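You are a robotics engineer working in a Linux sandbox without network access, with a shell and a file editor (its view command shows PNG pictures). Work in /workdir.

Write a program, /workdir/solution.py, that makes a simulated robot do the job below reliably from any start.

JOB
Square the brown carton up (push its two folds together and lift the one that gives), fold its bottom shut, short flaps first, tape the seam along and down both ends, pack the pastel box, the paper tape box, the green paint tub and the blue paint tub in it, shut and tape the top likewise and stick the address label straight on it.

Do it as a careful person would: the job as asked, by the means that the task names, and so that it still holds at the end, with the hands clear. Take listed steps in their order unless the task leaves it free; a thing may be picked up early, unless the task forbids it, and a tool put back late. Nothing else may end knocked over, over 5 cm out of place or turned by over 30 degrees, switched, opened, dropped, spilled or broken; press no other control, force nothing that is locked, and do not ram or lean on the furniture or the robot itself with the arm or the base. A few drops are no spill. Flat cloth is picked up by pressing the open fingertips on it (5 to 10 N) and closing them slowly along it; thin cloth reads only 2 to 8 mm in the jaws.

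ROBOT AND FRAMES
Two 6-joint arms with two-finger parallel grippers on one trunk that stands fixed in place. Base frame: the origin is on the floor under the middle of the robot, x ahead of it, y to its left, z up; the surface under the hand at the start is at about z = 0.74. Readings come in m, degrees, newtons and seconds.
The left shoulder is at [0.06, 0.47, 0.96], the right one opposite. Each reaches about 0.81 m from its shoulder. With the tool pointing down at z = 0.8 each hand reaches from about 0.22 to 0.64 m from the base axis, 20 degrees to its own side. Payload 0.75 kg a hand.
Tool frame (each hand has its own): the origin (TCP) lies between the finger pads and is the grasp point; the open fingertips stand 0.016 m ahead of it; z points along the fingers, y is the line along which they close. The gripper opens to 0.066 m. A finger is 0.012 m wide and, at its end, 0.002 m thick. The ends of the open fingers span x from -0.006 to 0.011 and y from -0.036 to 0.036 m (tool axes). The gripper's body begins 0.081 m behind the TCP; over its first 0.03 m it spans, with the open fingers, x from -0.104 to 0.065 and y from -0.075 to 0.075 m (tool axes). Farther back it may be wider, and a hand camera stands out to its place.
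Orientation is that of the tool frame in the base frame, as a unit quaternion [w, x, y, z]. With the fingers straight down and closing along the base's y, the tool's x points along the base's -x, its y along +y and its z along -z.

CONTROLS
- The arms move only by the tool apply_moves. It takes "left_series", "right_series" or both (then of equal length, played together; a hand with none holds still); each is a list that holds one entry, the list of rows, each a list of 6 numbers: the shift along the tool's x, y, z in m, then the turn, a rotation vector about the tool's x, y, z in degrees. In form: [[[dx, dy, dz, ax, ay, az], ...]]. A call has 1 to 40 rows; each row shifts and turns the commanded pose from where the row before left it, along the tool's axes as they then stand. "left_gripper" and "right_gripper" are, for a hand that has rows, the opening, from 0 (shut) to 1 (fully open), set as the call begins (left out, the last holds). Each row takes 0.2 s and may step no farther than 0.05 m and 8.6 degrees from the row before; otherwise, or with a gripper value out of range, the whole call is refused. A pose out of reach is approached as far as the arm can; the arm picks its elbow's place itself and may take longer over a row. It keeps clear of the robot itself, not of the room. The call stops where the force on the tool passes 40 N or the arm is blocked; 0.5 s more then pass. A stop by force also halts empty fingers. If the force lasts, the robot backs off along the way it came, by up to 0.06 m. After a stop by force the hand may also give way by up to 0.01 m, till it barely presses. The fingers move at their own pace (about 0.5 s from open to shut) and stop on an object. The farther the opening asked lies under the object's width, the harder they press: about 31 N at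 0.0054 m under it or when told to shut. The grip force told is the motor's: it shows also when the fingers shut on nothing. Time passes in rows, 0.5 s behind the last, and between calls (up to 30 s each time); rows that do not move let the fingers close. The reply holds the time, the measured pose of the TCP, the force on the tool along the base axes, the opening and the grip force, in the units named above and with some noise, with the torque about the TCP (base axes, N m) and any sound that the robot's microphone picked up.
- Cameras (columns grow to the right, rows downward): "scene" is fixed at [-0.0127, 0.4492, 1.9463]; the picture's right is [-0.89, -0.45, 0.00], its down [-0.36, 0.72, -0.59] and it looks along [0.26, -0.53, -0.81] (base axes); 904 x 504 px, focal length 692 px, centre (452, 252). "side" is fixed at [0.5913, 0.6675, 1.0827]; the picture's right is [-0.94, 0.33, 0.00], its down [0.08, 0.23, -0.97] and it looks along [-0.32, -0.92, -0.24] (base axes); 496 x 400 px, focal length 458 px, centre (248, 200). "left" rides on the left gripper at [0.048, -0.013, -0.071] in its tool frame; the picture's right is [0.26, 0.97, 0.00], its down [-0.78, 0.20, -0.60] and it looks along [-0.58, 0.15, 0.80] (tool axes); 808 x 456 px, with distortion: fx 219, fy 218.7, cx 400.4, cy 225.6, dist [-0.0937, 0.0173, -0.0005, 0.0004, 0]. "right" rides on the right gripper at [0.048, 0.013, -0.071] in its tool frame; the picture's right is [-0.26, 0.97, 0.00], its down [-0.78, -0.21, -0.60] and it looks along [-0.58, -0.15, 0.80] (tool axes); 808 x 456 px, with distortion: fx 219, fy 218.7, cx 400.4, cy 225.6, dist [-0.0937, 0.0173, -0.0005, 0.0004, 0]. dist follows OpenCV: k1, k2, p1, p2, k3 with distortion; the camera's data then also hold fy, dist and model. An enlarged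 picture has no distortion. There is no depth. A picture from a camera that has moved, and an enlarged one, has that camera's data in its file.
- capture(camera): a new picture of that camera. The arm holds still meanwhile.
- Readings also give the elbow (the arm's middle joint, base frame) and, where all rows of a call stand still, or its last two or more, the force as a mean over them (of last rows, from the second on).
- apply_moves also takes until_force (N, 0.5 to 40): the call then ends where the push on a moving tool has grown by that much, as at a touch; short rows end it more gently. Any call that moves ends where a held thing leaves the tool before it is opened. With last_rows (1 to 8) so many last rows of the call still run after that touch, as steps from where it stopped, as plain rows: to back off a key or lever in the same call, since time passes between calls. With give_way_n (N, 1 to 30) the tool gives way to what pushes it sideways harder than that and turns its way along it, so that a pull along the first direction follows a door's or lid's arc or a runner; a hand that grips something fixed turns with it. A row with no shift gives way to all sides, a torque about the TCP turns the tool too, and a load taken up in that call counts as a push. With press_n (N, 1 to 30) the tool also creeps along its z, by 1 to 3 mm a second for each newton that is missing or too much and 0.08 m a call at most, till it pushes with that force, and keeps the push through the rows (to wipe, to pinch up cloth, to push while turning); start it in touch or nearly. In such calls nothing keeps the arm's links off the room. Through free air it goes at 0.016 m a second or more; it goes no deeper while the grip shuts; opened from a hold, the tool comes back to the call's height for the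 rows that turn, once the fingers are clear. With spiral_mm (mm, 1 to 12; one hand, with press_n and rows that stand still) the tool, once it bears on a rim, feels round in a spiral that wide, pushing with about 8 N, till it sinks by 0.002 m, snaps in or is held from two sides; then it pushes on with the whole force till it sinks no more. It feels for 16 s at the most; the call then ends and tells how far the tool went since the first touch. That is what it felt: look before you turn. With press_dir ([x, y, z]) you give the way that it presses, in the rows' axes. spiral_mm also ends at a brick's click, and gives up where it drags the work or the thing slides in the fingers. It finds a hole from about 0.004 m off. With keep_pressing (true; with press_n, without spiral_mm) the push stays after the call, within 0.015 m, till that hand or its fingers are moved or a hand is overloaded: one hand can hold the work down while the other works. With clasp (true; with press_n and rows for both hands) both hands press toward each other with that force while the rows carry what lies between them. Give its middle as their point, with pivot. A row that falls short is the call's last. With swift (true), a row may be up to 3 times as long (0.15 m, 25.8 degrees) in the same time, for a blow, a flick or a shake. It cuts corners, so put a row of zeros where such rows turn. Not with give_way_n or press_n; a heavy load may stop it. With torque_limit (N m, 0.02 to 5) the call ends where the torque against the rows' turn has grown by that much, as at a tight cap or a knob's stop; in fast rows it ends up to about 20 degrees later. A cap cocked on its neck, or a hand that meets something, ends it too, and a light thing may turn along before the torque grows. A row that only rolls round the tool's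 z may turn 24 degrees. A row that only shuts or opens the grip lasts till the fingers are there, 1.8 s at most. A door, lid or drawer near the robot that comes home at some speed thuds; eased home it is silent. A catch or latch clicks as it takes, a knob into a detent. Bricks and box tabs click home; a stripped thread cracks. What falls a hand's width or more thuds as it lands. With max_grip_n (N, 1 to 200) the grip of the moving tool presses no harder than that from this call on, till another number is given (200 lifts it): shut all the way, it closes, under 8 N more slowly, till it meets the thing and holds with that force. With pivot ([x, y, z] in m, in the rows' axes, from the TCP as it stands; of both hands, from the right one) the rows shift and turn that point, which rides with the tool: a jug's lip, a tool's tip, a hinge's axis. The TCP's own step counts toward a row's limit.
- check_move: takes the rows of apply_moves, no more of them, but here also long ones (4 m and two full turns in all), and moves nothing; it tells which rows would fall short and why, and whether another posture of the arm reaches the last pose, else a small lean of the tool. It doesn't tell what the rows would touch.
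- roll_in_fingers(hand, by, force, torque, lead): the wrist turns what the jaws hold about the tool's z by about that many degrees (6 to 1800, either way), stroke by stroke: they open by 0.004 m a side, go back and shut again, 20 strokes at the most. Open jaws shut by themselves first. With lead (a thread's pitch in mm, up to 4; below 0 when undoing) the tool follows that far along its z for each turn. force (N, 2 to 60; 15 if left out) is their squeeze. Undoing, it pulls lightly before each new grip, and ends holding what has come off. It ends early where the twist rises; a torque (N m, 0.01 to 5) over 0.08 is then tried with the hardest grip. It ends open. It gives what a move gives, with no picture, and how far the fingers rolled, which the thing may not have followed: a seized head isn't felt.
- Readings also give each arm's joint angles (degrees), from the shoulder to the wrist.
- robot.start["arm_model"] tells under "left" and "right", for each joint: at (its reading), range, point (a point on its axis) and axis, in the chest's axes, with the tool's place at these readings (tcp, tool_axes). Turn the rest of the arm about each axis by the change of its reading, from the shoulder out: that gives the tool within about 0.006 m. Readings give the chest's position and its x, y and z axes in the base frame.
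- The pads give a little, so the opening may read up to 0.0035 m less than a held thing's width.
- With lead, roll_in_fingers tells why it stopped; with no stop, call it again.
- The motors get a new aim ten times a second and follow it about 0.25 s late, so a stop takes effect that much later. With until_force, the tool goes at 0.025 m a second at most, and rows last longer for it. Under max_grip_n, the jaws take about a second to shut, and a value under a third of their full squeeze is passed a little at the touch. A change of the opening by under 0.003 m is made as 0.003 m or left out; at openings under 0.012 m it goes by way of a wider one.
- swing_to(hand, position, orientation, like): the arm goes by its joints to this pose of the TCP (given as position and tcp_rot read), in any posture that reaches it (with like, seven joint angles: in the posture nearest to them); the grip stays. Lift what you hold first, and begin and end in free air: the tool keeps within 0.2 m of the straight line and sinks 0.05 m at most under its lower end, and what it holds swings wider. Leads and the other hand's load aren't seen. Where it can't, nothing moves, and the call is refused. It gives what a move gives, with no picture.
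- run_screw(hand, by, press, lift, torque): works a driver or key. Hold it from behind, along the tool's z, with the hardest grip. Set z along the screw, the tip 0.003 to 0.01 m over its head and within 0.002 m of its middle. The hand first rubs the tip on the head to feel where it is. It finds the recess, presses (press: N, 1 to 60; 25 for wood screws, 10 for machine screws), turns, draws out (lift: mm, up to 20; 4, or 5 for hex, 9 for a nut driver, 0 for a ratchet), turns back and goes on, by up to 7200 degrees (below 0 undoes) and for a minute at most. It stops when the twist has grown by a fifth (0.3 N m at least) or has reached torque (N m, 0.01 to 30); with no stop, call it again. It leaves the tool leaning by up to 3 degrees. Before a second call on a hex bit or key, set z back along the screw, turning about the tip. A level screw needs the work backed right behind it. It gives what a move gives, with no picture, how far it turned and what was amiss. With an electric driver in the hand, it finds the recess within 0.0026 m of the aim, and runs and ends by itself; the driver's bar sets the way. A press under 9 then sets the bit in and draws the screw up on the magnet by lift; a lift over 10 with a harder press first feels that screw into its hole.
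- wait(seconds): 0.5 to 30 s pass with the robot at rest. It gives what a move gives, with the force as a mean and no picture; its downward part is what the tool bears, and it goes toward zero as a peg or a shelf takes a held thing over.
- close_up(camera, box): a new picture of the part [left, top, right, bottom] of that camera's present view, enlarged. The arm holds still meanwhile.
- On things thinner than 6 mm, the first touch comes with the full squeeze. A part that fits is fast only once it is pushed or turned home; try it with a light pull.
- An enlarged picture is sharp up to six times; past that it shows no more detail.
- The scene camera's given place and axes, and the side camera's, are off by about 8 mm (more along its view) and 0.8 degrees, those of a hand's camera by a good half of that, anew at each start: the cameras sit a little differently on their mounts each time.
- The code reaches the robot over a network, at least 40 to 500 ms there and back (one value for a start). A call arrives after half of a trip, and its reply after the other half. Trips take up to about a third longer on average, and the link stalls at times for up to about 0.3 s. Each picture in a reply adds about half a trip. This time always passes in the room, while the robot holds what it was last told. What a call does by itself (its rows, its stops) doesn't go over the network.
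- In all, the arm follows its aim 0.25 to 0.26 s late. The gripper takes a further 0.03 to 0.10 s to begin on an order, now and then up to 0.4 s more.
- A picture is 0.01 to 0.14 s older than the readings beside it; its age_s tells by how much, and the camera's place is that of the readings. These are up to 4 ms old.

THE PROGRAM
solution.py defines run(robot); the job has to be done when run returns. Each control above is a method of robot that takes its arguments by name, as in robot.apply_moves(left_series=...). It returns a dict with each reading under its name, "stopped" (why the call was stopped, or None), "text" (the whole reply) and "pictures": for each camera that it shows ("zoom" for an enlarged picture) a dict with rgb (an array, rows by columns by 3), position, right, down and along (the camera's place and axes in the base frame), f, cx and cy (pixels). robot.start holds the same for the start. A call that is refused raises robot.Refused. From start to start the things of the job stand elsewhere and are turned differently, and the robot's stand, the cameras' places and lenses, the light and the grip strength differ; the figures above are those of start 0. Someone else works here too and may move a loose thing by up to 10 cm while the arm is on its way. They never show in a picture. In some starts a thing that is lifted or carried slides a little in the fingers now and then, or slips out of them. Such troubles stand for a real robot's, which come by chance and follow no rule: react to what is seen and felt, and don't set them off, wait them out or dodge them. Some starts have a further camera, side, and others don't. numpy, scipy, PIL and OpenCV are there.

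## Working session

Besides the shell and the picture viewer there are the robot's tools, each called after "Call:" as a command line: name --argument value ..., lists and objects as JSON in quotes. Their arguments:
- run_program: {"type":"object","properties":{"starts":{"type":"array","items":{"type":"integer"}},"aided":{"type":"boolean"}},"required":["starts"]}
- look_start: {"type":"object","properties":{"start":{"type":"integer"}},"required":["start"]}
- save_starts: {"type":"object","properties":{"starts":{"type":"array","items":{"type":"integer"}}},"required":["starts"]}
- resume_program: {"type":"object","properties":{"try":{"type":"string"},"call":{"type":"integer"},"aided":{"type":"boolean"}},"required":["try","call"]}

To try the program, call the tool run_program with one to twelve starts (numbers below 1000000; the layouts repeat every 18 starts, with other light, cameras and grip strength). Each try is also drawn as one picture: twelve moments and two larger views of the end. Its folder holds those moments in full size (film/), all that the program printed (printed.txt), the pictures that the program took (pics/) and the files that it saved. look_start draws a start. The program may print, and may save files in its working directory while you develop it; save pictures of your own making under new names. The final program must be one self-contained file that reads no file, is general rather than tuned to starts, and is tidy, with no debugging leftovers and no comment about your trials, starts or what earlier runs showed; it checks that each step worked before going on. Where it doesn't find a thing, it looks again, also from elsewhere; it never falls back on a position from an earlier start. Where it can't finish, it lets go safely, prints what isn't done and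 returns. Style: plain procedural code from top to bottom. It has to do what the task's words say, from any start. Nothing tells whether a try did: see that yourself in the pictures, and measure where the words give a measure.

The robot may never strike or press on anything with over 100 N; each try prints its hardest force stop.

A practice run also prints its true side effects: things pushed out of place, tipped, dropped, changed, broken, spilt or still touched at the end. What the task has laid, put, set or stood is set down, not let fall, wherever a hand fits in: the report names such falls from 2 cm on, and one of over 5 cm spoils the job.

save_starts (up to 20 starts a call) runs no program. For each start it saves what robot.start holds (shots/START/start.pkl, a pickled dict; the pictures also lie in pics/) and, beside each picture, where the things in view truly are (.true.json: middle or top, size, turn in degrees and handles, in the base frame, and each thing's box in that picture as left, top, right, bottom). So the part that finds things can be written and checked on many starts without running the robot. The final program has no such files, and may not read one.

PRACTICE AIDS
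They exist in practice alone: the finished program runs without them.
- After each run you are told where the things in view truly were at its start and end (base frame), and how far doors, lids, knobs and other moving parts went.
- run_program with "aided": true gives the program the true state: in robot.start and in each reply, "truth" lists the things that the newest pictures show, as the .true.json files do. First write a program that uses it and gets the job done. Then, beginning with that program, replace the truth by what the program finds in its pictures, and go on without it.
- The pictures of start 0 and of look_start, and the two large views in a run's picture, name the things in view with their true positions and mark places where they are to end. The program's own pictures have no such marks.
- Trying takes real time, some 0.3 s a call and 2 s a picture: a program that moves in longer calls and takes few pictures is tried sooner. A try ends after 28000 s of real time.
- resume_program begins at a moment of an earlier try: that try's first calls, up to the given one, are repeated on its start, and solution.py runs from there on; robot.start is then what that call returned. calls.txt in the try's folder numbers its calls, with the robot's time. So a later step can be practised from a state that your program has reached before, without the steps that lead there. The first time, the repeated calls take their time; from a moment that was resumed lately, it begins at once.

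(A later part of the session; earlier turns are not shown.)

Call:
run_program --starts '[55,57,58,61,62,63,64,65,66,69,70,71]' --aided true

```text
start 55: the program ran to its end; ended at 2298 s after 860 calls; force stops 3, the hardest at 40 N; side effects: none; picture: runs/091_start55/film.png
truly, at the start (base frame, m): brown carton middle [0.293, -0.127, 0.742], turned -77.0 degrees; pastel box middle [0.24, 0.058, 0.75], turned -165.0 degrees; brown carton inside top [0.249, -0.137, 0.813], turned -77.0 degrees; paper tape box middle [0.33, 0.217, 0.755], turned 84.0 degrees; green paint tub middle [0.213, 0.155, 0.76], turned 11.0 degrees; blue paint tub middle [0.399, 0.085, 0.76], turned 95.0 degrees; address label middle [0.492, 0.073, 0.815], turned -83.0 degrees; brown carton left wall middle [0.286, -0.098, 0.748], turned to 2.0 degrees (shut 90.0, open 0.0); brown carton left bottom flap middle [0.206, -0.116, 0.748], turned to 0.0 degrees (shut 90.0, open 0.0); brown carton left top flap middle [0.366, -0.079, 0.748], turned to 0.0 degrees (shut 90.0, open 0.0); brown carton front bottom flap middle [0.209, -0.146, 0.742], turned to 0.0 degrees (shut 90.0, open 0.0); label feeder middle [0.53, 0.078, 0.777], turned -83.0 degrees; brown carton front top flap middle [0.377, -0.108, 0.742], turned to 0.0 degrees (shut 90.0, open 0.0); brown carton back wall middle [0.324, -0.263, 0.751], turned to 178.0 degrees (shut 90.0, open 0.0); green brush pen cap middle [0.217, 0.34, 0.768], turned -90.0 degrees; pillar knob middle [0.422, 0.35, 0.765], turned -90.0 degrees
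truly, at the end (base frame, m): brown carton middle [0.313, -0.198, 0.792], turned 153.0 degrees; pastel box middle [0.404, -0.145, 0.757], turned -115.0 degrees; brown carton inside top [0.346, -0.134, 0.748], turned 153.0 degrees; paper tape box middle [0.349, -0.117, 0.758], turned 62.0 degrees; green paint tub middle [0.359, -0.098, 0.794], turned -46.0 degrees; blue paint tub middle [0.337, -0.141, 0.794], turned -2.0 degrees; address label middle [0.377, -0.106, 0.845], turned -116.0 degrees; brown carton front top flap middle [0.33, -0.166, 0.843], turned to 90.5 degrees (shut 90.0, open 0.0); orange brush pen cap middle [0.217, 0.38, 0.768], turned -90.0 degrees; green brush pen cap middle [0.217, 0.34, 0.768], turned -90.0 degrees; pink brush pen cap middle [0.217, 0.42, 0.768], turned -90.0 degrees; pillar knob middle [0.422, 0.35, 0.765], turned -90.0 degrees; pen deck middle [0.307, 0.46, 0.756], turned -90.0 degrees; brown carton left top flap middle [0.402, -0.165, 0.833], turned to 99.3 degrees (shut 90.0, open 0.0); deck rest middle [0.307, 0.46, 0.746], turned -90.0 degrees; blue tape gun middle [0.399, -0.47, 0.769], turned 21.0 degrees
truly, parts that move: brown carton left wall turns from 90 (shut) to 0 (open) degrees: 2 at the start, 2 to 131.6 on the way, 87.4 at the end; brown carton left bottom flap turns from 90 (shut) to 0 (open) degrees: 0 at the start, 0 to 162.5 on the way, 89.7 at the end; brown carton left top flap turns from 90 (shut) to 0 (open) degrees: 0 at the start, 0 to 163.9 on the way, 99.3 at the end; brown carton front bottom flap turns from 90 (shut) to 0 (open) degrees: 0 at the start, -0.8 to 90.6 on the way, 90 at the end; brown carton front top flap turns from 90 (shut) to 0 (open) degrees: 0 at the start, -81.4 to 90.6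 on the way, 90.5 at the end; brown carton back wall turns from 90 (shut) to 0 (open) degrees: 178 at the start, 48.4 to 178 on the way, 92.6 at the end; brown carton back bottom flap turns from 90 (shut) to 0 (open) degrees: 0 at the start, 0 to 90.4 on the way, 90 at the end; brown carton back top flap turns from 90 (shut) to 0 (open) degrees: 0 at the start, -80.4 to 90.6 on the way, 90.6 at the end

start 57: the program ran to its end; ended at 672 s after 273 calls; force stops 1, the hardest at 40 N; side effects: kit paint green is still touched; kit paint blue is still touched; kit pastels is still touched; kit tapes is still touched; picture: runs/091_start57/film.png
truly, at the start (base frame, m): brown carton middle [0.339, -0.139, 0.742], turned -68.0 degrees; pastel box middle [0.381, 0.078, 0.75], turned -14.0 degrees; brown carton inside top [0.298, -0.156, 0.813], turned -68.0 degrees; paper tape box middle [0.41, 0.193, 0.755], turned -52.0 degrees; green paint tub middle [0.268, 0.078, 0.76], turned -71.0 degrees; blue paint tub middle [0.26, 0.147, 0.76], turned 3.0 degrees; address label middle [0.533, 0.21, 0.815], turned -113.0 degrees; brown carton back wall middle [0.392, -0.268, 0.751], turned to 178.0 degrees (shut 90.0, open 0.0); brown carton left wall middle [0.328, -0.111, 0.748], turned to 2.0 degrees (shut 90.0, open 0.0); brown carton back top flap middle [0.472, -0.235, 0.751], turned to 0.0 degrees (shut 90.0, open 0.0); brown carton back bottom flap middle [0.312, -0.301, 0.751], turned to 0.0 degrees (shut 90.0, open 0.0); brown carton front top flap middle [0.419, -0.106, 0.742], turned to 0.0 degrees (shut 90.0, open 0.0); brown carton left top flap middle [0.404, -0.08, 0.748], turned to 0.0 degrees (shut 90.0, open 0.0); brown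 carton front bottom flap middle [0.259, -0.171, 0.742], turned to 0.0 degrees (shut 90.0, open 0.0); brown carton left bottom flap middle [0.252, -0.142, 0.748], turned to 0.0 degrees (shut 90.0, open 0.0); brown carton right top flap middle [0.48, -0.265, 0.744], turned to -0.0 degrees (shut 90.0, open 0.0)
truly, at the end (base frame, m): brown carton middle [0.324, -0.099, 0.742], turned -89.0 degrees; pastel box middle [0.024, 0.037, 0.843], turned 91.0 degrees; brown carton inside top [0.279, -0.1, 0.813], turned -89.0 degrees; paper tape box middle [0.105, 0.037, 0.848], turned -90.0 degrees; green paint tub middle [0.025, -0.075, 0.853], turned -9.0 degrees; blue paint tub middle [0.107, -0.074, 0.853], turned -59.0 degrees; address label middle [0.533, 0.21, 0.815], turned -113.0 degrees; green brush pen cap middle [0.267, 0.34, 0.768], turned -90.0 degrees; orange brush pen cap middle [0.267, 0.38, 0.768], turned -90.0 degrees; brown carton right wall middle [0.325, -0.202, 0.814], turned to 89.4 degrees (shut 90.0, open 0.0); pink brush pen cap middle [0.267, 0.42, 0.768], turned -90.0 degrees; brown carton right bottom flap middle [0.243, -0.203, 0.813], turned to 0.1 degrees (shut 90.0, open 0.0); blue brush pen cap middle [0.267, 0.46, 0.768], turned -90.0 degrees; brown carton right top flap middle [0.408, -0.201, 0.813], turned to 0.0 degrees (shut 90.0, open 0.0); brown carton back wall middle [0.324, -0.1, 0.885], turned to 90.6 degrees (shut 90.0, open 0.0); pen deck middle [0.357, 0.46, 0.756], turned -90.0 degrees
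truly, parts that move: brown carton back wall turns from 90 (shut) to 0 (open) degrees: 178 at the start, 47 to 178 on the way, 90.6 at the end; brown carton left wall turns from 90 (shut) to 0 (open) degrees: 2 at the start, 2 to 133 on the way, 89.4 at the end; brown carton back top flap turns from 90 (shut) to 0 (open) degrees: 0 at the start, 0 to 0.1 on the way, 0.1 at the end; brown carton back bottom flap turns from 90 (shut) to 0 (open) degrees: 0 at the start, 0 to 0.1 on the way, 0.1 at the end; brown carton front top flap turns from 90 (shut) to 0 (open) degrees: 0 at the start, 0 to 0.2 on the way, 0.2 at the end; brown carton left top flap turns from 90 (shut) to 0 (open) degrees: 0 at the start, 0 to 0 on the way, 0 at the end; brown carton front bottom flap turns from 90 (shut) to 0 (open) degrees: 0 at the start, 0 to 0.3 on the way, 0.2 at the end; brown carton left bottom flap turns from 90 (shut) to 0 (open) degrees: 0 at the start, 0 to 0 on the way, 0 at the end
Stopped, as the carton was not made out. Not done: square the carton up; stand it bottom up; fold the bottom shut; tape the bottom; turn the carton over; open its top wide; pack the goods; fold the top shut; tape the top; stick the label on.

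start 58: the program ran to its end; ended at 1520 s after 591 calls; force stops 3, the hardest at 40 N; side effects: none; picture: runs/091_start58/film.png
truly, at the start (base frame, m): brown carton middle [0.387, -0.195, 0.742], turned -90.0 degrees; pastel box middle [0.363, 0.002, 0.75], turned 70.0 degrees; brown carton inside top [0.342, -0.195, 0.813], turned -90.0 degrees; paper tape box middle [0.394, 0.113, 0.755], turned -175.0 degrees; green paint tub middle [0.282, -0.015, 0.76], turned -80.0 degrees; blue paint tub middle [0.274, 0.162, 0.76], turned 40.0 degrees; address label middle [0.52, 0.045, 0.815], turned -90.0 degrees; brown carton back top flap middle [0.473, -0.335, 0.751], turned to 0.0 degrees (shut 90.0, open 0.0); brown carton back wall middle [0.387, -0.335, 0.751], turned to 178.0 degrees (shut 90.0, open 0.0); green brush pen cap middle [0.267, 0.24, 0.768], turned -90.0 degrees; brown carton back bottom flap middle [0.301, -0.335, 0.751], turned to 0.0 degrees (shut 90.0, open 0.0); blue tape gun middle [0.406, -0.571, 0.769], turned 10.0 degrees; brown carton front top flap middle [0.473, -0.195, 0.742], turned to 0.0 degrees (shut 90.0, open 0.0); label feeder middle [0.558, 0.045, 0.777], turned -90.0 degrees; brown carton left top flap middle [0.469, -0.165, 0.748], turned to 0.0 degrees (shut 90.0, open 0.0); pillar knob middle [0.472, 0.25, 0.765], turned -90.0 degrees
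truly, at the end (base frame, m): brown carton middle [0.32, -0.182, 0.792], turned 153.0 degrees; pastel box middle [0.41, -0.126, 0.757], turned 65.0 degrees; brown carton inside top [0.352, -0.117, 0.748], turned 153.0 degrees; paper tape box middle [0.355, -0.098, 0.758], turned 64.0 degrees; green paint tub middle [0.365, -0.075, 0.794], turned -131.0 degrees; blue paint tub middle [0.343, -0.119, 0.794], turned -21.0 degrees; address label middle [0.525, 0.044, 0.815], turned -93.0 degrees; blue brush pen cap middle [0.267, 0.36, 0.768], turned -90.0 degrees; pink brush pen cap middle [0.267, 0.32, 0.768], turned -90.0 degrees; red brush pen cap middle [0.267, 0.4, 0.768], turned -90.0 degrees; orange brush pen cap middle [0.267, 0.28, 0.768], turned -90.0 degrees; purple brush pen cap middle [0.267, 0.44, 0.768], turned -90.0 degrees; brown carton front top flap middle [0.336, -0.15, 0.843], turned to 90.4 degrees (shut 90.0, open 0.0); pen deck middle [0.357, 0.36, 0.756], turned -90.0 degrees; green brush pen cap middle [0.267, 0.24, 0.768], turned -90.0 degrees; cap board middle [0.267, 0.36, 0.751], turned -90.0 degrees
truly, parts that move: brown carton back top flap turns from 90 (shut) to 0 (open) degrees: 0 at the start, -83.9 to 90.6 on the way, 90.6 at the end; brown carton back wall turns from 90 (shut) to 0 (open) degrees: 178 at the start, 46.9 to 178 on the way, 92.8 at the end; brown carton back bottom flap turns from 90 (shut) to 0 (open) degrees: 0 at the start, 0 to 90.6 on the way, 90 at the end; brown carton front top flap turns from 90 (shut) to 0 (open) degrees: 0 at the start, -79.6 to 90.5 on the way, 90.4 at the end; brown carton left top flap turns from 90 (shut) to 0 (open) degrees: 0 at the start, -0.2 to 161.5 on the way, 95.6 at the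 end; brown carton left wall turns from 90 (shut) to 0 (open) degrees: 2 at the start, 2 to 133.1 on the way, 87.2 at the end; brown carton front bottom flap turns from 90 (shut) to 0 (open) degrees: 0 at the start, -0.3 to 90.6 on the way, 90 at the end; brown carton left bottom flap turns from 90 (shut) to 0 (open) degrees: 0 at the start, 0 to 162.2 on the way, 89.7 at the end
Stopped, as the label is not seen on the lid. Not done: stick the label on.

start 61: the program ran to its end; ended at 1501 s after 554 calls; force stops 0; side effects: none; picture: runs/091_start61/film.png
truly, at the start (base frame, m): brown carton middle [0.351, -0.136, 0.742], turned -67.0 degrees; pastel box middle [0.305, 0.077, 0.75], turned -4.0 degrees; brown carton inside top [0.311, -0.154, 0.813], turned -67.0 degrees; paper tape box middle [0.4, 0.196, 0.755], turned -26.0 degrees; green paint tub middle [0.51, -0.047, 0.76], turned -75.0 degrees; blue paint tub middle [0.429, 0.042, 0.76], turned 22.0 degrees; address label middle [0.535, 0.093, 0.815], turned -66.0 degrees; brown carton back wall middle [0.407, -0.264, 0.751], turned to 178.0 degrees (shut 90.0, open 0.0); brown carton back bottom flap middle [0.328, -0.299, 0.751], turned to 0.0 degrees (shut 90.0, open 0.0); brown carton back top flap middle [0.486, -0.23, 0.751], turned to 0.0 degrees (shut 90.0, open 0.0); green brush pen cap middle [0.267, 0.29, 0.768], turned -90.0 degrees; brown carton left top flap middle [0.415, -0.076, 0.748], turned to 0.0 degrees (shut 90.0, open 0.0); label feeder middle [0.57, 0.109, 0.777], turned -66.0 degrees; brown carton left wall middle [0.339, -0.108, 0.748], turned to 2.0 degrees (shut 90.0, open 0.0); brown carton front bottom flap middle [0.272, -0.171, 0.742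], turned to 0.0 degrees (shut 90.0, open 0.0); brown carton front top flap middle [0.431, -0.102, 0.742], turned to 0.0 degrees (shut 90.0, open 0.0)
truly, at the end (base frame, m): brown carton middle [0.307, -0.207, 0.792], turned 153.0 degrees; pastel box middle [0.393, -0.155, 0.757], turned -116.0 degrees; brown carton inside top [0.34, -0.142, 0.748], turned 153.0 degrees; paper tape box middle [0.342, -0.123, 0.758], turned -118.0 degrees; green paint tub middle [0.35, -0.106, 0.794], turned -54.0 degrees; blue paint tub middle [0.328, -0.146, 0.794], turned -45.0 degrees; address label middle [0.535, 0.093, 0.815], turned -66.0 degrees; pink brush pen cap middle [0.267, 0.37, 0.768], turned -90.0 degrees; orange brush pen cap middle [0.267, 0.33, 0.768], turned -90.0 degrees; blue brush pen cap middle [0.267, 0.41, 0.768], turned -90.0 degrees; brown carton front top flap middle [0.323, -0.175, 0.843], turned to 90.5 degrees (shut 90.0, open 0.0); green brush pen cap middle [0.267, 0.29, 0.768], turned -90.0 degrees; red brush pen cap middle [0.267, 0.45, 0.768], turned -90.0 degrees; pen deck middle [0.357, 0.41, 0.756], turned -90.0 degrees; brown carton left top flap middle [0.396, -0.172, 0.834], turned to 98.8 degrees (shut 90.0, open 0.0); cap board middle [0.267, 0.41, 0.751], turned -90.0 degrees
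truly, parts that move: brown carton back wall turns from 90 (shut) to 0 (open) degrees: 178 at the start, 47.7 to 178 on the way, 92.7 at the end; brown carton back bottom flap turns from 90 (shut) to 0 (open) degrees: 0 at the start, 0 to 90.6 on the way, 90 at the end; brown carton back top flap turns from 90 (shut) to 0 (open) degrees: 0 at the start, -83.1 to 90.6 on the way, 90.5 at the end; brown carton left top flap turns from 90 (shut) to 0 (open) degrees: 0 at the start, 0 to 164.8 on the way, 98.8 at the end; brown carton left wall turns from 90 (shut) to 0 (open) degrees: 2 at the start, 2 to 132.2 on the way, 87.3 at the end; brown carton front bottom flap turns from 90 (shut) to 0 (open) degrees: 0 at the start, -0.2 to 90.6 on the way, 90 at the end; brown carton front top flap turns from 90 (shut) to 0 (open) degrees: 0 at the start, -79.6 to 90.6 on the way, 90.5 at the end; brown carton left bottom flap turns from 90 (shut) to 0 (open) degrees: 0 at the start, 0 to 162.7 on the way, 89.9 at the end
Stopped, as the left arm cannot reach [ 0.449 -0.011  0.951]. Not done: stick the label on.

start 62: the program ran to its end; ended at 1647 s after 613 calls; force stops 0; side effects: none; picture: runs/091_start62/film.png
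truly, at the start (base frame, m): brown carton middle [0.277, -0.089, 0.742], turned -102.0 degrees; pastel box middle [0.359, 0.074, 0.75], turned -3.0 degrees; brown carton inside top [0.234, -0.08, 0.813], turned -102.0 degrees; paper tape box middle [0.348, 0.205, 0.755], turned -137.0 degrees; green paint tub middle [0.263, 0.09, 0.76], turned 59.0 degrees; blue paint tub middle [0.476, -0.002, 0.76], turned 94.0 degrees; address label middle [0.517, 0.156, 0.815], turned -127.0 degrees; brown carton left top flap middle [0.364, -0.076, 0.748], turned to 0.0 degrees (shut 90.0, open 0.0); brown carton front top flap middle [0.362, -0.107, 0.742], turned to 0.0 degrees (shut 90.0, open 0.0); brown carton back top flap middle [0.334, -0.244, 0.751], turned to 0.0 degrees (shut 90.0, open 0.0); brown carton left wall middle [0.283, -0.06, 0.748], turned to 2.0 degrees (shut 90.0, open 0.0); brown carton back wall middle [0.249, -0.226, 0.751], turned to 178.0 degrees (shut 90.0, open 0.0); label feeder middle [0.547, 0.134, 0.777], turned -127.0 degrees; brown carton left bottom flap middle [0.203, -0.043, 0.748], turned to 0.0 degrees (shut 90.0, open 0.0); brown carton front bottom flap middle [0.193, -0.072, 0.742], turned to 0.0 degrees (shut 90.0, open 0.0); brown carton back bottom flap middle [0.164, -0.209, 0.751], turned to 0.0 degrees (shut 90.0, open 0.0)
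truly, at the end (base frame, m): brown carton middle [0.308, -0.196, 0.792], turned 152.0 degrees; pastel box middle [0.4, -0.146, 0.757], turned -115.0 degrees; brown carton inside top [0.341, -0.132, 0.748], turned 152.0 degrees; paper tape box middle [0.347, -0.115, 0.759], turned 61.0 degrees; green paint tub middle [0.356, -0.092, 0.794], turned 5.0 degrees; blue paint tub middle [0.333, -0.138, 0.794], turned 24.0 degrees; address label middle [0.374, -0.107, 0.845], turned -118.0 degrees; brown carton front top flap middle [0.324, -0.164, 0.843], turned to 90.4 degrees (shut 90.0, open 0.0); green brush pen cap middle [0.217, 0.34, 0.768], turned -90.0 degrees; orange brush pen cap middle [0.217, 0.38, 0.768], turned -90.0 degrees; brown carton left top flap middle [0.397, -0.163, 0.835], turned to 97.0 degrees (shut 90.0, open 0.0); pillar knob middle [0.422, 0.35, 0.765], turned -90.0 degrees; pen deck middle [0.307, 0.46, 0.756], turned -90.0 degrees; deck rest middle [0.307, 0.46, 0.746], turned -90.0 degrees; pillar middle [0.482, 0.35, 0.78], turned -90.0 degrees; cap board middle [0.217, 0.46, 0.751], turned -90.0 degrees
truly, parts that move: brown carton left top flap turns from 90 (shut) to 0 (open) degrees: 0 at the start, -0.7 to 171.4 on the way, 97 at the end; brown carton front top flap turns from 90 (shut) to 0 (open) degrees: 0 at the start, -81 to 90.5 on the way, 90.4 at the end; brown carton back top flap turns from 90 (shut) to 0 (open) degrees: 0 at the start, -80.7 to 90.6 on the way, 90.6 at the end; brown carton left wall turns from 90 (shut) to 0 (open) degrees: 2 at the start, 2 to 133.6 on the way, 87.3 at the end; brown carton back wall turns from 90 (shut) to 0 (open) degrees: 178 at the start, 46.4 to 178 on the way, 92.7 at the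 end; brown carton left bottom flap turns from 90 (shut) to 0 (open) degrees: 0 at the start, 0 to 164.5 on the way, 89.7 at the end; brown carton front bottom flap turns from 90 (shut) to 0 (open) degrees: 0 at the start, -0.5 to 90.5 on the way, 90 at the end; brown carton back bottom flap turns from 90 (shut) to 0 (open) degrees: 0 at the start, 0 to 90.5 on the way, 90 at the end

start 63: the program ran to its end; ended at 1510 s after 597 calls; force stops 0; side effects: none; picture: runs/091_start63/film.png
truly, at the start (base frame, m): brown carton middle [0.429, -0.145, 0.742], turned -95.0 degrees; pastel box middle [0.439, 0.044, 0.75], turned 179.0 degrees; brown carton inside top [0.384, -0.141, 0.813], turned -95.0 degrees; paper tape box middle [0.482, 0.16, 0.755], turned 15.0 degrees; green paint tub middle [0.605, -0.06, 0.76], turned -156.0 degrees; blue paint tub middle [0.359, 0.128, 0.76], turned -107.0 degrees; address label middle [0.592, 0.11, 0.815], turned -91.0 degrees; brown carton back bottom flap middle [0.33, -0.276, 0.751], turned to 0.0 degrees (shut 90.0, open 0.0); brown carton back wall middle [0.416, -0.284, 0.751], turned to 178.0 degrees (shut 90.0, open 0.0); brown carton right bottom flap middle [0.331, -0.306, 0.744], turned to -0.0 degrees (shut 90.0, open 0.0); brown carton front bottom flap middle [0.343, -0.137, 0.742], turned to 0.0 degrees (shut 90.0, open 0.0); brown carton left bottom flap middle [0.35, -0.107, 0.748], turned to 0.0 degrees (shut 90.0, open 0.0); brown carton left wall middle [0.432, -0.115, 0.748], turned to 2.0 degrees (shut 90.0, open 0.0); brown carton back top flap middle [0.502, -0.292, 0.751], turned to 0.0 degrees (shut 90.0, open 0.0); brown carton front top flap middle [0.515, -0.153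, 0.742], turned to 0.0 degrees (shut 90.0, open 0.0); brown carton left top flap middle [0.514, -0.122, 0.748], turned to 0.0 degrees (shut 90.0, open 0.0)
truly, at the end (base frame, m): brown carton middle [0.312, -0.195, 0.792], turned 151.0 degrees; pastel box middle [0.404, -0.146, 0.757], turned 59.0 degrees; brown carton inside top [0.347, -0.132, 0.748], turned 151.0 degrees; paper tape box middle [0.353, -0.11, 0.758], turned -119.0 degrees; green paint tub middle [0.366, -0.091, 0.794], turned -132.0 degrees; blue paint tub middle [0.342, -0.133, 0.794], turned 180.0 degrees; address label middle [0.375, -0.11, 0.845], turned -120.0 degrees; green brush pen cap middle [0.317, 0.34, 0.768], turned -90.0 degrees; orange brush pen cap middle [0.317, 0.38, 0.768], turned -90.0 degrees; brown carton front top flap middle [0.329, -0.164, 0.843], turned to 90.3 degrees (shut 90.0, open 0.0); pink brush pen cap middle [0.317, 0.42, 0.768], turned -90.0 degrees; blue brush pen cap middle [0.317, 0.46, 0.768], turned -90.0 degrees; brown carton left top flap middle [0.401, -0.165, 0.837], turned to 93.4 degrees (shut 90.0, open 0.0); cap board middle [0.317, 0.46, 0.751], turned -90.0 degrees; pen deck middle [0.407, 0.46, 0.756], turned -90.0 degrees; brown carton back top flap middle [0.359, -0.098, 0.843], turned to 90.5 degrees (shut 90.0, open 0.0)
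truly, parts that move: brown carton back bottom flap turns from 90 (shut) to 0 (open) degrees: 0 at the start, 0 to 90.5 on the way, 90 at the end; brown carton back wall turns from 90 (shut) to 0 (open) degrees: 178 at the start, 46.5 to 178 on the way, 92.8 at the end; brown carton right bottom flap turns from 90 (shut) to 0 (open) degrees: -0 at the start, -0 to 168.5 on the way, 93.9 at the end; brown carton front bottom flap turns from 90 (shut) to 0 (open) degrees: 0 at the start, -0.4 to 90.6 on the way, 90 at the end; brown carton left bottom flap turns from 90 (shut) to 0 (open) degrees: 0 at the start, 0 to 163.9 on the way, 89.7 at the end; brown carton left wall turns from 90 (shut) to 0 (open) degrees: 2 at the start, 2 to 133.5 on the way, 87.2 at the end; brown carton back top flap turns from 90 (shut) to 0 (open) degrees: 0 at the start, -80.5 to 90.6 on the way, 90.5 at the end; brown carton front top flap turns from 90 (shut) to 0 (open) degrees: 0 at the start, -80.3 to 90.4 on the way, 90.3 at the end

start 64: the program ran to its end; ended at 1632 s after 617 calls; force stops 0; side effects: none; picture: runs/091_start64/film.png
truly, at the start (base frame, m): brown carton middle [0.438, -0.145, 0.742], turned -101.0 degrees; pastel box middle [0.456, 0.055, 0.75], turned 62.0 degrees; brown carton inside top [0.394, -0.136, 0.813], turned -101.0 degrees; paper tape box middle [0.381, 0.2, 0.755], turned -26.0 degrees; green paint tub middle [0.259, 0.043, 0.76], turned 146.0 degrees; blue paint tub middle [0.269, 0.198, 0.76], turned -92.0 degrees; address label middle [0.574, 0.093, 0.815], turned -66.0 degrees; brown carton left bottom flap middle [0.363, -0.1, 0.748], turned to 0.0 degrees (shut 90.0, open 0.0); brown carton front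 bottom flap middle [0.353, -0.128, 0.742], turned to 0.0 degrees (shut 90.0, open 0.0); brown carton left wall middle [0.444, -0.115, 0.748], turned to 2.0 degrees (shut 90.0, open 0.0); brown carton back bottom flap middle [0.326, -0.266, 0.751], turned to 0.0 degrees (shut 90.0, open 0.0); brown carton back wall middle [0.411, -0.282, 0.751], turned to 178.0 degrees (shut 90.0, open 0.0); green brush pen cap middle [0.267, 0.29, 0.768], turned -90.0 degrees; brown carton left top flap middle [0.525, -0.131, 0.748], turned to 0.0 degrees (shut 90.0, open 0.0); brown carton front top flap middle [0.523, -0.162, 0.742], turned to 0.0 degrees (shut 90.0, open 0.0); orange brush pen cap middle [0.267, 0.33, 0.768], turned -90.0 degrees
truly, at the end (base frame, m): brown carton middle [0.319, -0.19, 0.792], turned 153.0 degrees; pastel box middle [0.413, -0.136, 0.757], turned 62.0 degrees; brown carton inside top [0.352, -0.126, 0.748], turned 153.0 degrees; paper tape box middle [0.358, -0.106, 0.759], turned -118.0 degrees; green paint tub middle [0.368, -0.086, 0.794], turned 94.0 degrees; blue paint tub middle [0.347, -0.127, 0.794], turned -157.0 degrees; address label middle [0.378, -0.101, 0.845], turned -117.0 degrees; pink brush pen cap middle [0.267, 0.37, 0.768], turned -90.0 degrees; orange brush pen cap middle [0.267, 0.33, 0.768], turned -90.0 degrees; blue brush pen cap middle [0.267, 0.41, 0.768], turned -90.0 degrees; brown carton front top flap middle [0.335, -0.158, 0.843], turned to 90.3 degrees (shut 90.0, open 0.0); green brush pen cap middle [0.267, 0.29, 0.768], turned -90.0 degrees; red brush pen cap middle [0.267, 0.45, 0.768], turned -90.0 degrees; pen deck middle [0.357, 0.41, 0.756], turned -90.0 degrees; brown carton left top flap middle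 [0.407, -0.155, 0.838], turned to 91.7 degrees (shut 90.0, open 0.0); cap board middle [0.267, 0.41, 0.751], turned -90.0 degrees
truly, parts that move: brown carton left bottom flap turns from 90 (shut) to 0 (open) degrees: 0 at the start, 0 to 166.4 on the way, 89.7 at the end; brown carton front bottom flap turns from 90 (shut) to 0 (open) degrees: 0 at the start, 0 to 90.6 on the way, 90 at the end; brown carton left wall turns from 90 (shut) to 0 (open) degrees: 2 at the start, 2 to 134.1 on the way, 87.2 at the end; brown carton back bottom flap turns from 90 (shut) to 0 (open) degrees: 0 at the start, 0 to 90.6 on the way, 90 at the end; brown carton back wall turns from 90 (shut) to 0 (open) degrees: 178 at the start, 45.9 to 178 on the way, 92.8 at the end; brown carton left top flap turns from 90 (shut) to 0 (open) degrees: 0 at the start, 0 to 158.5 on the way, 91.7 at the end; brown carton front top flap turns from 90 (shut) to 0 (open) degrees: 0 at the start, -81.8 to 90.4 on the way, 90.3 at the end; brown carton back top flap turns from 90 (shut) to 0 (open) degrees: 0 at the start, -82 to 90.5 on the way, 90.5 at the end

start 65: the program ran to its end; ended at 1656 s after 598 calls; force stops 0; side effects: none; picture: runs/091_start65/film.png
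truly, at the start (base frame, m): brown carton middle [0.453, -0.225, 0.742], turned -94.0 degrees; pastel box middle [0.289, -0.065, 0.75], turned 9.0 degrees; brown carton inside top [0.409, -0.222, 0.813], turned -94.0 degrees; paper tape box middle [0.395, 0.02, 0.755], turned 105.0 degrees; green paint tub middle [0.228, -0.177, 0.76], turned 74.0 degrees; blue paint tub middle [0.276, 0.027, 0.76], turned -175.0 degrees; address label middle [0.473, 0.043, 0.815], turned -87.0 degrees; label feeder middle [0.511, 0.045, 0.777], turned -87.0 degrees; brown carton back wall middle [0.443, -0.365, 0.751], turned to 178.0 degrees (shut 90.0, open 0.0); pillar knob middle [0.422, 0.2, 0.765], turned -90.0 degrees; brown carton back bottom flap middle [0.357, -0.358, 0.751], turned to 0.0 degrees (shut 90.0, open 0.0); brown carton right bottom flap middle [0.359, -0.389, 0.744], turned to -0.0 degrees (shut 90.0, open 0.0); green brush pen cap middle [0.217, 0.19, 0.768], turned -90.0 degrees; pillar middle [0.482, 0.2, 0.78], turned -90.0 degrees; brown carton back top flap middle [0.529, -0.371, 0.751], turned to 0.0 degrees (shut 90.0, open 0.0); brown carton left bottom flap middle [0.373, -0.189, 0.748], turned to 0.0 degrees (shut 90.0, open 0.0)
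truly, at the end (base frame, m): brown carton middle [0.309, -0.186, 0.792], turned 151.0 degrees; pastel box middle [0.401, -0.136, 0.757], turned 60.0 degrees; brown carton inside top [0.343, -0.123, 0.748], turned 151.0 degrees; paper tape box middle [0.347, -0.105, 0.758], turned 61.0 degrees; blue paint tub middle [0.335, -0.127, 0.794], turned 129.0 degrees; address label middle [0.377, -0.103, 0.845], turned -119.0 degrees; brown carton front top flap middle [0.326, -0.155, 0.843], turned to 90.4 degrees (shut 90.0, open 0.0); pen deck middle [0.307, 0.31, 0.756], turned -90.0 degrees; pink brush pen cap middle [0.217, 0.27, 0.768], turned -90.0 degrees; brown carton left top flap middle [0.398, -0.155, 0.834], turned to 97.8 degrees (shut 90.0, open 0.0); deck rest middle [0.307, 0.31, 0.746], turned -90.0 degrees; orange brush pen cap middle [0.217, 0.23, 0.768], turned -90.0 degrees; cap board middle [0.217, 0.31, 0.751], turned -90.0 degrees; pillar knob middle [0.422, 0.26, 0.765], turned -90.0 degrees; green brush pen cap middle [0.217, 0.19, 0.768], turned -90.0 degrees; brown carton back top flap middle [0.355, -0.088, 0.843], turned to 90.5 degrees (shut 90.0, open 0.0)
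truly, parts that move: brown carton back wall turns from 90 (shut) to 0 (open) degrees: 178 at the start, 45.8 to 178 on the way, 92.8 at the end; brown carton back bottom flap turns from 90 (shut) to 0 (open) degrees: 0 at the start, 0 to 90.5 on the way, 90 at the end; brown carton right bottom flap turns from 90 (shut) to 0 (open) degrees: -0 at the start, -0 to 163.7 on the way, 93.5 at the end; brown carton back top flap turns from 90 (shut) to 0 (open) degrees: 0 at the start, -79.6 to 90.6 on the way, 90.5 at the end; brown carton left bottom flap turns from 90 (shut) to 0 (open) degrees: 0 at the start, 0 to 165.9 on the way, 89.7 at the end; brown carton left wall turns from 90 (shut) to 0 (open) degrees: 2 at the start, 2 to 134.2 on the way, 87.2 at the end; brown carton front bottom flap turns from 90 (shut) to 0 (open) degrees: 0 at the start, 0 to 90.6 on the way, 90 at the end; brown carton left top flap turns from 90 (shut) to 0 (open) degrees: 0 at the start, 0 to 163.6 on the way, 97.8 at the end

start 66: the program ran to its end; ended at 1948 s after 668 calls; force stops 0; side effects: none; picture: runs/091_start66/film.png
truly, at the start (base frame, m): brown carton middle [0.365, -0.162, 0.742], turned -110.0 degrees; pastel box middle [0.366, 0.089, 0.75], turned -71.0 degrees; brown carton inside top [0.323, -0.146, 0.813], turned -110.0 degrees; paper tape box middle [0.226, 0.086, 0.755], turned 70.0 degrees; green paint tub middle [0.321, 0.185, 0.76], turned 151.0 degrees; blue paint tub middle [0.215, -0.038, 0.76], turned 165.0 degrees; address label middle [0.525, 0.083, 0.815], turned -97.0 degrees; brown carton back top flap middle [0.398, -0.323, 0.751], turned to 0.0 degrees (shut 90.0, open 0.0); brown carton back wall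 middle [0.317, -0.293, 0.751], turned to 178.0 degrees (shut 90.0, open 0.0); brown carton front top flap middle [0.446, -0.192, 0.742], turned to 0.0 degrees (shut 90.0, open 0.0); brown carton left top flap middle [0.453, -0.162, 0.748], turned to 0.0 degrees (shut 90.0, open 0.0); brown carton left wall middle [0.376, -0.134, 0.748], turned to 2.0 degrees (shut 90.0, open 0.0); blue tape gun middle [0.391, -0.483, 0.769], turned -11.0 degrees; leaflet middle [0.682, -0.358, 0.873], turned -92.0 degrees; green brush pen cap middle [0.217, 0.29, 0.768], turned -90.0 degrees; pillar knob middle [0.422, 0.3, 0.765], turned -90.0 degrees
truly, at the end (base frame, m): brown carton middle [0.301, -0.194, 0.792], turned 152.0 degrees; pastel box middle [0.396, -0.139, 0.757], turned -118.0 degrees; brown carton inside top [0.335, -0.13, 0.748], turned 152.0 degrees; paper tape box middle [0.34, -0.111, 0.759], turned 61.0 degrees; green paint tub middle [0.351, -0.089, 0.794], turned 79.0 degrees; blue paint tub middle [0.329, -0.132, 0.794], turned -145.0 degrees; address label middle [0.361, -0.107, 0.845], turned -118.0 degrees; brown carton front top flap middle [0.318, -0.162, 0.843], turned to 90.5 degrees (shut 90.0, open 0.0); pink brush pen cap middle [0.217, 0.37, 0.768], turned -90.0 degrees; orange brush pen cap middle [0.217, 0.33, 0.768], turned -90.0 degrees; blue brush pen cap middle [0.217, 0.41, 0.768], turned -90.0 degrees; pen deck middle [0.307, 0.41, 0.756], turned -90.0 degrees; green brush pen cap middle [0.217, 0.29, 0.768], turned -90.0 degrees; red brush pen cap middle [0.217, 0.45, 0.768], turned -90.0 degrees; brown carton left top flap middle [0.39, -0.162, 0.831], turned to 102.9 degrees (shut 90.0, open 0.0); deck rest middle [0.307, 0.41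, 0.746], turned -90.0 degrees
truly, parts that move: brown carton back top flap turns from 90 (shut) to 0 (open) degrees: 0 at the start, -80.5 to 90.6 on the way, 90.5 at the end; brown carton back wall turns from 90 (shut) to 0 (open) degrees: 178 at the start, 46.3 to 178 on the way, 92.7 at the end; brown carton front top flap turns from 90 (shut) to 0 (open) degrees: 0 at the start, -80.3 to 90.7 on the way, 90.5 at the end; brown carton left top flap turns from 90 (shut) to 0 (open) degrees: 0 at the start, 0 to 168.9 on the way, 102.9 at the end; brown carton left wall turns from 90 (shut) to 0 (open) degrees: 2 at the start, 2 to 133.7 on the way, 87.3 at the end; brown carton back bottom flap turns from 90 (shut) to 0 (open) degrees: 0 at the start, 0 to 90.5 on the way, 90 at the end; brown carton front bottom flap turns from 90 (shut) to 0 (open) degrees: 0 at the start, 0 to 90.5 on the way, 90 at the end; brown carton left bottom flap turns from 90 (shut) to 0 (open) degrees: 0 at the start, 0 to 161.5 on the way, 89.7 at the end

start 69: the program ran to its end; ended at 444 s after 188 calls; force stops 0; side effects: kit paint green is still touched; kit paint blue is still touched; kit pastels is still touched; kit tapes is still touched; picture: runs/091_start69/film.png
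truly, at the start (base frame, m): pastel box middle [0.342, -0.015, 0.75], turned -4.0 degrees; brown carton inside top [0.319, -0.269, 0.813], turned 25.0 degrees; paper tape box middle [0.394, 0.083, 0.755], turned -39.0 degrees; green paint tub middle [0.248, 0.018, 0.76], turned -20.0 degrees; blue paint tub middle [0.279, 0.141, 0.76], turned 94.0 degrees; address label middle [0.536, -0.004, 0.815], turned -87.0 degrees; blue tape gun middle [0.402, -0.521, 0.769], turned 15.0 degrees; brown carton back top flap middle [0.39, -0.091, 0.751], turned to 0.0 degrees (shut 90.0, open 0.0); brown carton right top flap middle [0.419, -0.082, 0.744], turned to -0.0 degrees (shut 90.0, open 0.0); brown carton front bottom flap middle [0.336, -0.306, 0.742], turned to 0.0 degrees (shut 90.0, open 0.0); brown carton left bottom flap middle [0.307, -0.316, 0.748], turned to 0.0 degrees (shut 90.0, open 0.0); brown carton back bottom flap middle [0.463, -0.247, 0.751], turned to 0.0 degrees (shut 90.0, open 0.0); brown carton back wall middle [0.426, -0.169, 0.751], turned to 178.0 degrees (shut 90.0, open 0.0); brown carton front top flap middle [0.263, -0.15, 0.742], turned to 0.0 degrees (shut 90.0, open 0.0); brown carton right bottom flap middle [0.489, -0.231, 0.744], turned to -0.0 degrees (shut 90.0, open 0.0); brown carton right wall middle [0.454, -0.156, 0.744], turned to 2.0 degrees (shut 90.0, open 0.0)
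truly, at the end (base frame, m): pastel box middle [0.014, 0.04, 0.843], turned -93.0 degrees; brown carton inside top [0.308, -0.295, 0.813], turned 28.0 degrees; paper tape box middle [0.094, 0.038, 0.848], turned -92.0 degrees; green paint tub middle [0.014, -0.072, 0.853], turned -44.0 degrees; blue paint tub middle [0.093, -0.07, 0.853], turned 40.0 degrees; address label middle [0.536, -0.004, 0.815], turned -87.0 degrees; pen deck middle [0.307, 0.36, 0.756], turned -90.0 degrees; orange brush pen cap middle [0.217, 0.28, 0.768], turned -90.0 degrees; deck rest middle [0.307, 0.36, 0.746], turned -90.0 degrees; brown carton left bottom flap middle [0.299, -0.343, 0.748], turned to 0.0 degrees (shut 90.0, open 0.0); green brush pen cap middle [0.217, 0.24, 0.768], turned -90.0 degrees; cap board middle [0.217, 0.36, 0.751], turned -90.0 degrees; brown carton front bottom flap middle [0.328, -0.332, 0.742], turned to 0.0 degrees (shut 90.0, open 0.0); brown carton left wall middle [0.26, -0.27, 0.748], turned to 2.0 degrees (shut 90.0, open 0.0); pillar board middle [0.452, 0.28, 0.751], turned -90.0 degrees; blue tape gun middle [0.402, -0.521, 0.769], turned 15.0 degrees
truly, parts that move: brown carton back top flap turns from 90 (shut) to 0 (open) degrees: 0 at the start, 0 to 0 on the way, 0 at the end; brown carton right top flap turns from 90 (shut) to 0 (open) degrees: -0 at the start, -0 to -0 on the way, -0 at the end; brown carton front bottom flap turns from 90 (shut) to 0 (open) degrees: 0 at the start, 0 to 0 on the way, 0 at the end; brown carton left bottom flap turns from 90 (shut) to 0 (open) degrees: 0 at the start, 0 to 0 on the way, 0 at the end; brown carton back bottom flap turns from 90 (shut) to 0 (open) degrees: 0 at the start, 0 to 0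 on the way, 0 at the end; brown carton back wall turns from 90 (shut) to 0 (open) degrees: 178 at the start, 178 to 178 on the way, 178 at the end; brown carton front top flap turns from 90 (shut) to 0 (open) degrees: 0 at the start, 0 to 0 on the way, 0 at the end; brown carton right bottom flap turns from 90 (shut) to 0 (open) degrees: -0 at the start, -0 to -0 on the way, -0 at the end
Stopped, as the left arm cannot reach [ 0.536 -0.112  0.834]. Not done: square the carton up; stand it bottom up; fold the bottom shut; tape the bottom; turn the carton over; open its top wide; pack the goods; fold the top shut; tape the top; stick the label on.

start 70: the program ran to its end; ended at 1711 s after 669 calls; force stops 2, the hardest at 40 N; side effects: none; picture: runs/091_start70/film.png
truly, at the start (base frame, m): brown carton middle [0.381, -0.217, 0.742], turned -75.0 degrees; pastel box middle [0.415, 0.026, 0.75], turned 39.0 degrees; brown carton inside top [0.338, -0.229, 0.813], turned -75.0 degrees; paper tape box middle [0.288, 0.038, 0.755], turned 42.0 degrees; green paint tub middle [0.214, -0.095, 0.76], turned 97.0 degrees; blue paint tub middle [0.41, 0.217, 0.76], turned 170.0 degrees; address label middle [0.515, 0.079, 0.815], turned -84.0 degrees; brown carton left wall middle [0.373, -0.188, 0.748], turned to 2.0 degrees (shut 90.0, open 0.0); brown carton left bottom flap middle [0.293, -0.21, 0.748], turned to 0.0 degrees (shut 90.0, open 0.0); brown carton front bottom flap middle [0.298, -0.24, 0.742], turned to 0.0 degrees (shut 90.0, open 0.0); brown carton left top flap middle [0.452, -0.167, 0.748], turned to 0.0 degrees (shut 90.0, open 0.0); brown carton front top flap middle [0.464, -0.195, 0.742], turned to 0.0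 degrees (shut 90.0, open 0.0); brown carton back wall middle [0.418, -0.352, 0.751], turned to 178.0 degrees (shut 90.0, open 0.0); brown carton back bottom flap middle [0.334, -0.375, 0.751], turned to 0.0 degrees (shut 90.0, open 0.0); brown carton back top flap middle [0.501, -0.33, 0.751], turned to 0.0 degrees (shut 90.0, open 0.0); leaflet middle [0.691, -0.252, 0.873], turned -86.0 degrees
truly, at the end (base frame, m): brown carton middle [0.312, -0.196, 0.792], turned 151.0 degrees; pastel box middle [0.401, -0.148, 0.757], turned 62.0 degrees; brown carton inside top [0.347, -0.133, 0.748], turned 151.0 degrees; paper tape box middle [0.349, -0.119, 0.759], turned 60.0 degrees; green paint tub middle [0.36, -0.097, 0.794], turned 164.0 degrees; blue paint tub middle [0.337, -0.141, 0.794], turned 90.0 degrees; address label middle [0.379, -0.112, 0.845], turned -120.0 degrees; brown carton front top flap middle [0.33, -0.165, 0.843], turned to 90.5 degrees (shut 90.0, open 0.0); pink brush pen cap middle [0.217, 0.37, 0.768], turned -90.0 degrees; orange brush pen cap middle [0.217, 0.33, 0.768], turned -90.0 degrees; pen deck middle [0.307, 0.41, 0.756], turned -90.0 degrees; green brush pen cap middle [0.217, 0.29, 0.768], turned -90.0 degrees; brown carton left top flap middle [0.402, -0.165, 0.833], turned to 99.3 degrees (shut 90.0, open 0.0); deck rest middle [0.307, 0.41, 0.746], turned -90.0 degrees; cap board middle [0.217, 0.41, 0.751], turned -90.0 degrees; pillar middle [0.482, 0.3, 0.78], turned -90.0 degrees
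truly, parts that move: brown carton left wall turns from 90 (shut) to 0 (open) degrees: 2 at the start, 2 to 133.9 on the way, 87.2 at the end; brown carton left bottom flap turns from 90 (shut) to 0 (open) degrees: 0 at the start, 0 to 169 on the way, 89.7 at the end; brown carton front bottom flap turns from 90 (shut) to 0 (open) degrees: 0 at the start, -0.2 to 90.7 on the way, 90 at the end; brown carton left top flap turns from 90 (shut) to 0 (open) degrees: 0 at the start, 0 to 164.8 on the way, 99.3 at the end; brown carton front top flap turns from 90 (shut) to 0 (open) degrees: 0 at the start, -80.1 to 90.6 on the way, 90.5 at the end; brown carton back wall turns from 90 (shut) to 0 (open) degrees: 178 at the start, 46.1 to 178 on the way, 92.8 at the end; brown carton back bottom flap turns from 90 (shut) to 0 (open) degrees: 0 at the start, 0 to 90.7 on the way, 90 at the end; brown carton back top flap turns from 90 (shut) to 0 (open) degrees: 0 at the start, -80.9 to 90.4 on the way, 90.4 at the end

start 71: the program ran to its end; ended at 1617 s after 615 calls; force stops 0; side effects: none; picture: runs/091_start71/film.png
truly, at the start (base frame, m): brown carton middle [0.389, -0.182, 0.742], turned -88.0 degrees; pastel box middle [0.479, 0.019, 0.75], turned 54.0 degrees; brown carton inside top [0.345, -0.184, 0.813], turned -88.0 degrees; paper tape box middle [0.544, 0.142, 0.755], turned -137.0 degrees; green paint tub middle [0.301, 0.079, 0.76], turned 51.0 degrees; blue paint tub middle [0.328, -0.009, 0.76], turned -12.0 degrees; address label middle [0.572, 0.009, 0.815], turned -84.0 degrees; brown carton back wall middle [0.395, -0.322, 0.751], turned to 178.0 degrees (shut 90.0, open 0.0); brown carton back bottom flap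 middle [0.309, -0.325, 0.751], turned to 0.0 degrees (shut 90.0, open 0.0); brown carton back top flap middle [0.481, -0.318, 0.751], turned to 0.0 degrees (shut 90.0, open 0.0); green brush pen cap middle [0.267, 0.24, 0.768], turned -90.0 degrees; brown carton left wall middle [0.388, -0.152, 0.748], turned to 2.0 degrees (shut 90.0, open 0.0); brown carton front bottom flap middle [0.303, -0.185, 0.742], turned to 0.0 degrees (shut 90.0, open 0.0); brown carton front top flap middle [0.475, -0.178, 0.742], turned to 0.0 degrees (shut 90.0, open 0.0); brown carton left bottom flap middle [0.306, -0.155, 0.748], turned to 0.0 degrees (shut 90.0, open 0.0); brown carton left top flap middle [0.47, -0.148, 0.748], turned to 0.0 degrees (shut 90.0, open 0.0)
truly, at the end (base frame, m): brown carton middle [0.307, -0.193, 0.792], turned 151.0 degrees; pastel box middle [0.401, -0.142, 0.757], turned 61.0 degrees; brown carton inside top [0.341, -0.13, 0.748], turned 151.0 degrees; paper tape box middle [0.348, -0.108, 0.759], turned 61.0 degrees; green paint tub middle [0.359, -0.086, 0.794], turned -9.0 degrees; blue paint tub middle [0.335, -0.129, 0.794], turned -70.0 degrees; address label middle [0.371, -0.101, 0.845], turned -119.0 degrees; blue brush pen cap middle [0.267, 0.36, 0.768], turned -90.0 degrees; red brush pen cap middle [0.267, 0.4, 0.768], turned -90.0 degrees; pink brush pen cap middle [0.267, 0.32, 0.768], turned -90.0 degrees; brown carton front top flap middle [0.324, -0.161, 0.843], turned to 90.4 degrees (shut 90.0, open 0.0); orange brush pen cap middle [0.267, 0.28, 0.768], turned -90.0 degrees; pen deck middle [0.357, 0.36, 0.756], turned -90.0 degrees; cap board middle [0.267, 0.36, 0.751], turned -90.0 degrees; green brush pen cap middle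 [0.267, 0.24, 0.768], turned -90.0 degrees; deck rest middle [0.357, 0.36, 0.746], turned -90.0 degrees
truly, parts that move: brown carton back wall turns from 90 (shut) to 0 (open) degrees: 178 at the start, 46.3 to 178 on the way, 92.7 at the end; brown carton back bottom flap turns from 90 (shut) to 0 (open) degrees: 0 at the start, 0 to 90.6 on the way, 90 at the end; brown carton back top flap turns from 90 (shut) to 0 (open) degrees: 0 at the start, -80.7 to 90.6 on the way, 90.6 at the end; brown carton left wall turns from 90 (shut) to 0 (open) degrees: 2 at the start, 2 to 133.7 on the way, 87.3 at the end; brown carton front bottom flap turns from 90 (shut) to 0 (open) degrees: 0 at the start, -0.1 to 90.6 on the way, 90 at the end; brown carton front top flap turns from 90 (shut) to 0 (open) degrees: 0 at the start, -80.7 to 90.5 on the way, 90.4 at the end; brown carton left bottom flap turns from 90 (shut) to 0 (open) degrees: 0 at the start, 0 to 161.5 on the way, 89.7 at the end; brown carton left top flap turns from 90 (shut) to 0 (open) degrees: 0 at the start, 0 to 161.3 on the way, 96.7 at the end
```

```bash
cd /workdir; python3 dev/sum.py 91 | sed 's/Not done.*//' | grep -v "label end\|END call" | sed 's/\[[0-9]*@[0-9]*\] *//g; s/~[0-9]* *//g; s/>> apply_moves stopped in //; s/the force on the tool passed its limit.*/F40/' | tr '\n' ' ' | sed 's/#####/\n/g' | cut -c1-700
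```

```text
 091_start55 !55 grasp [left, green paint tub, 0] False !57 find [left, green paint tub, 1] False     194 row 3 (right hand): F40      201 row 5 (right hand): F40      225 row 5 (right hand): F40      255 >> apply_moves left hand out of reach, approached as far as the arm can: row 5 (row 5: the arm would meet the robot's body; s      261 >> apply_moves left hand out of reach, approached as far as the arm can: row 1 (row 1: the arm would meet the robot's body; s      265 >> apply_moves left hand out of reach, approached as far as the arm can: row 1 (row 1: the arm would meet the robot's body; s      269 >> apply_moves left hand out of reach, approached as far as the arm can: row 1 (row 1: the
 091_start57 !144 find [left, pastel box, 3] False     210 row 5 (left hand): F40      Stopped, as the carton was not made out.  
 091_start58     152 row 3 (right hand): F40  short(l99 r98 l0 r0) tape[1,12,2] short(l90 r95 l96 r100) tape[2,11,2]     520 row 3 (left hand): F40      524 row 3 (left hand): F40  !576 find [right, stuck label, 0] False !582 find [right, stuck label, 1] False !588 find [right, stuck label, 2] False     Stopped, as the label is not seen on the lid.  
 091_start61 short(l99 r98 l0 r0) tape[1,11,1] short(l90 r95 l99 r98) tape[2,11,3]     Stopped, as the left arm cannot reach [ 0.449 -0.011 0.951].  
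 091_start62 short(l98 r98 l-1 r0) tape[1,11,2] short(l90 r? l97 r102) tape[2,10,3]  
 091_start63 short(l99 r97 l1 r1) tape[1,11,1] short(l90 r94 l94 r98) tape[2,10,3]  
 091_start64 !102 find [left, pastel box, 0] False !114 find [left, pastel box, 1] False short(l101 r100 l0 r0) tape[1,11,2] short(l90 r98 l92 r100) tape[2,11,3]  
 091_start65 short(l99 r97 l0 r0) tape[1,11,1] short(l90 r94 l98 r98) tape[1,11,3]  
 091_start66 !94 grasp [left, pastel box, 0] False short(l97 r96 l0 r0) tape[1,12,1] short(l90 r? l103 r99) tape[2,11,3]  
 091_start69 !75 grasp [left, blue paint tub, 0] False     Stopped, as the left arm cannot reach [ 0.536 -0.112 0.834].  
 091_start70 !85 grasp [left, blue paint tub, 0] False !142 grasp [right, pastel box, 0] False     194 row 5 (left hand): F40      196 >> swing_to stopped (right hand): F40  short(l103 r101 l0 r0) tape[1,11,1] short(l90 r98 l99 r94) tape[2,11,3]  
 091_start71 !91 grasp [left, paper tape box, 0] False !110 find [left, pastel box, 0] False short(l98 r99 l0 r0) tape[2,12,1] short(l90 r96 l97 r100) tape[1,11,3]  
```

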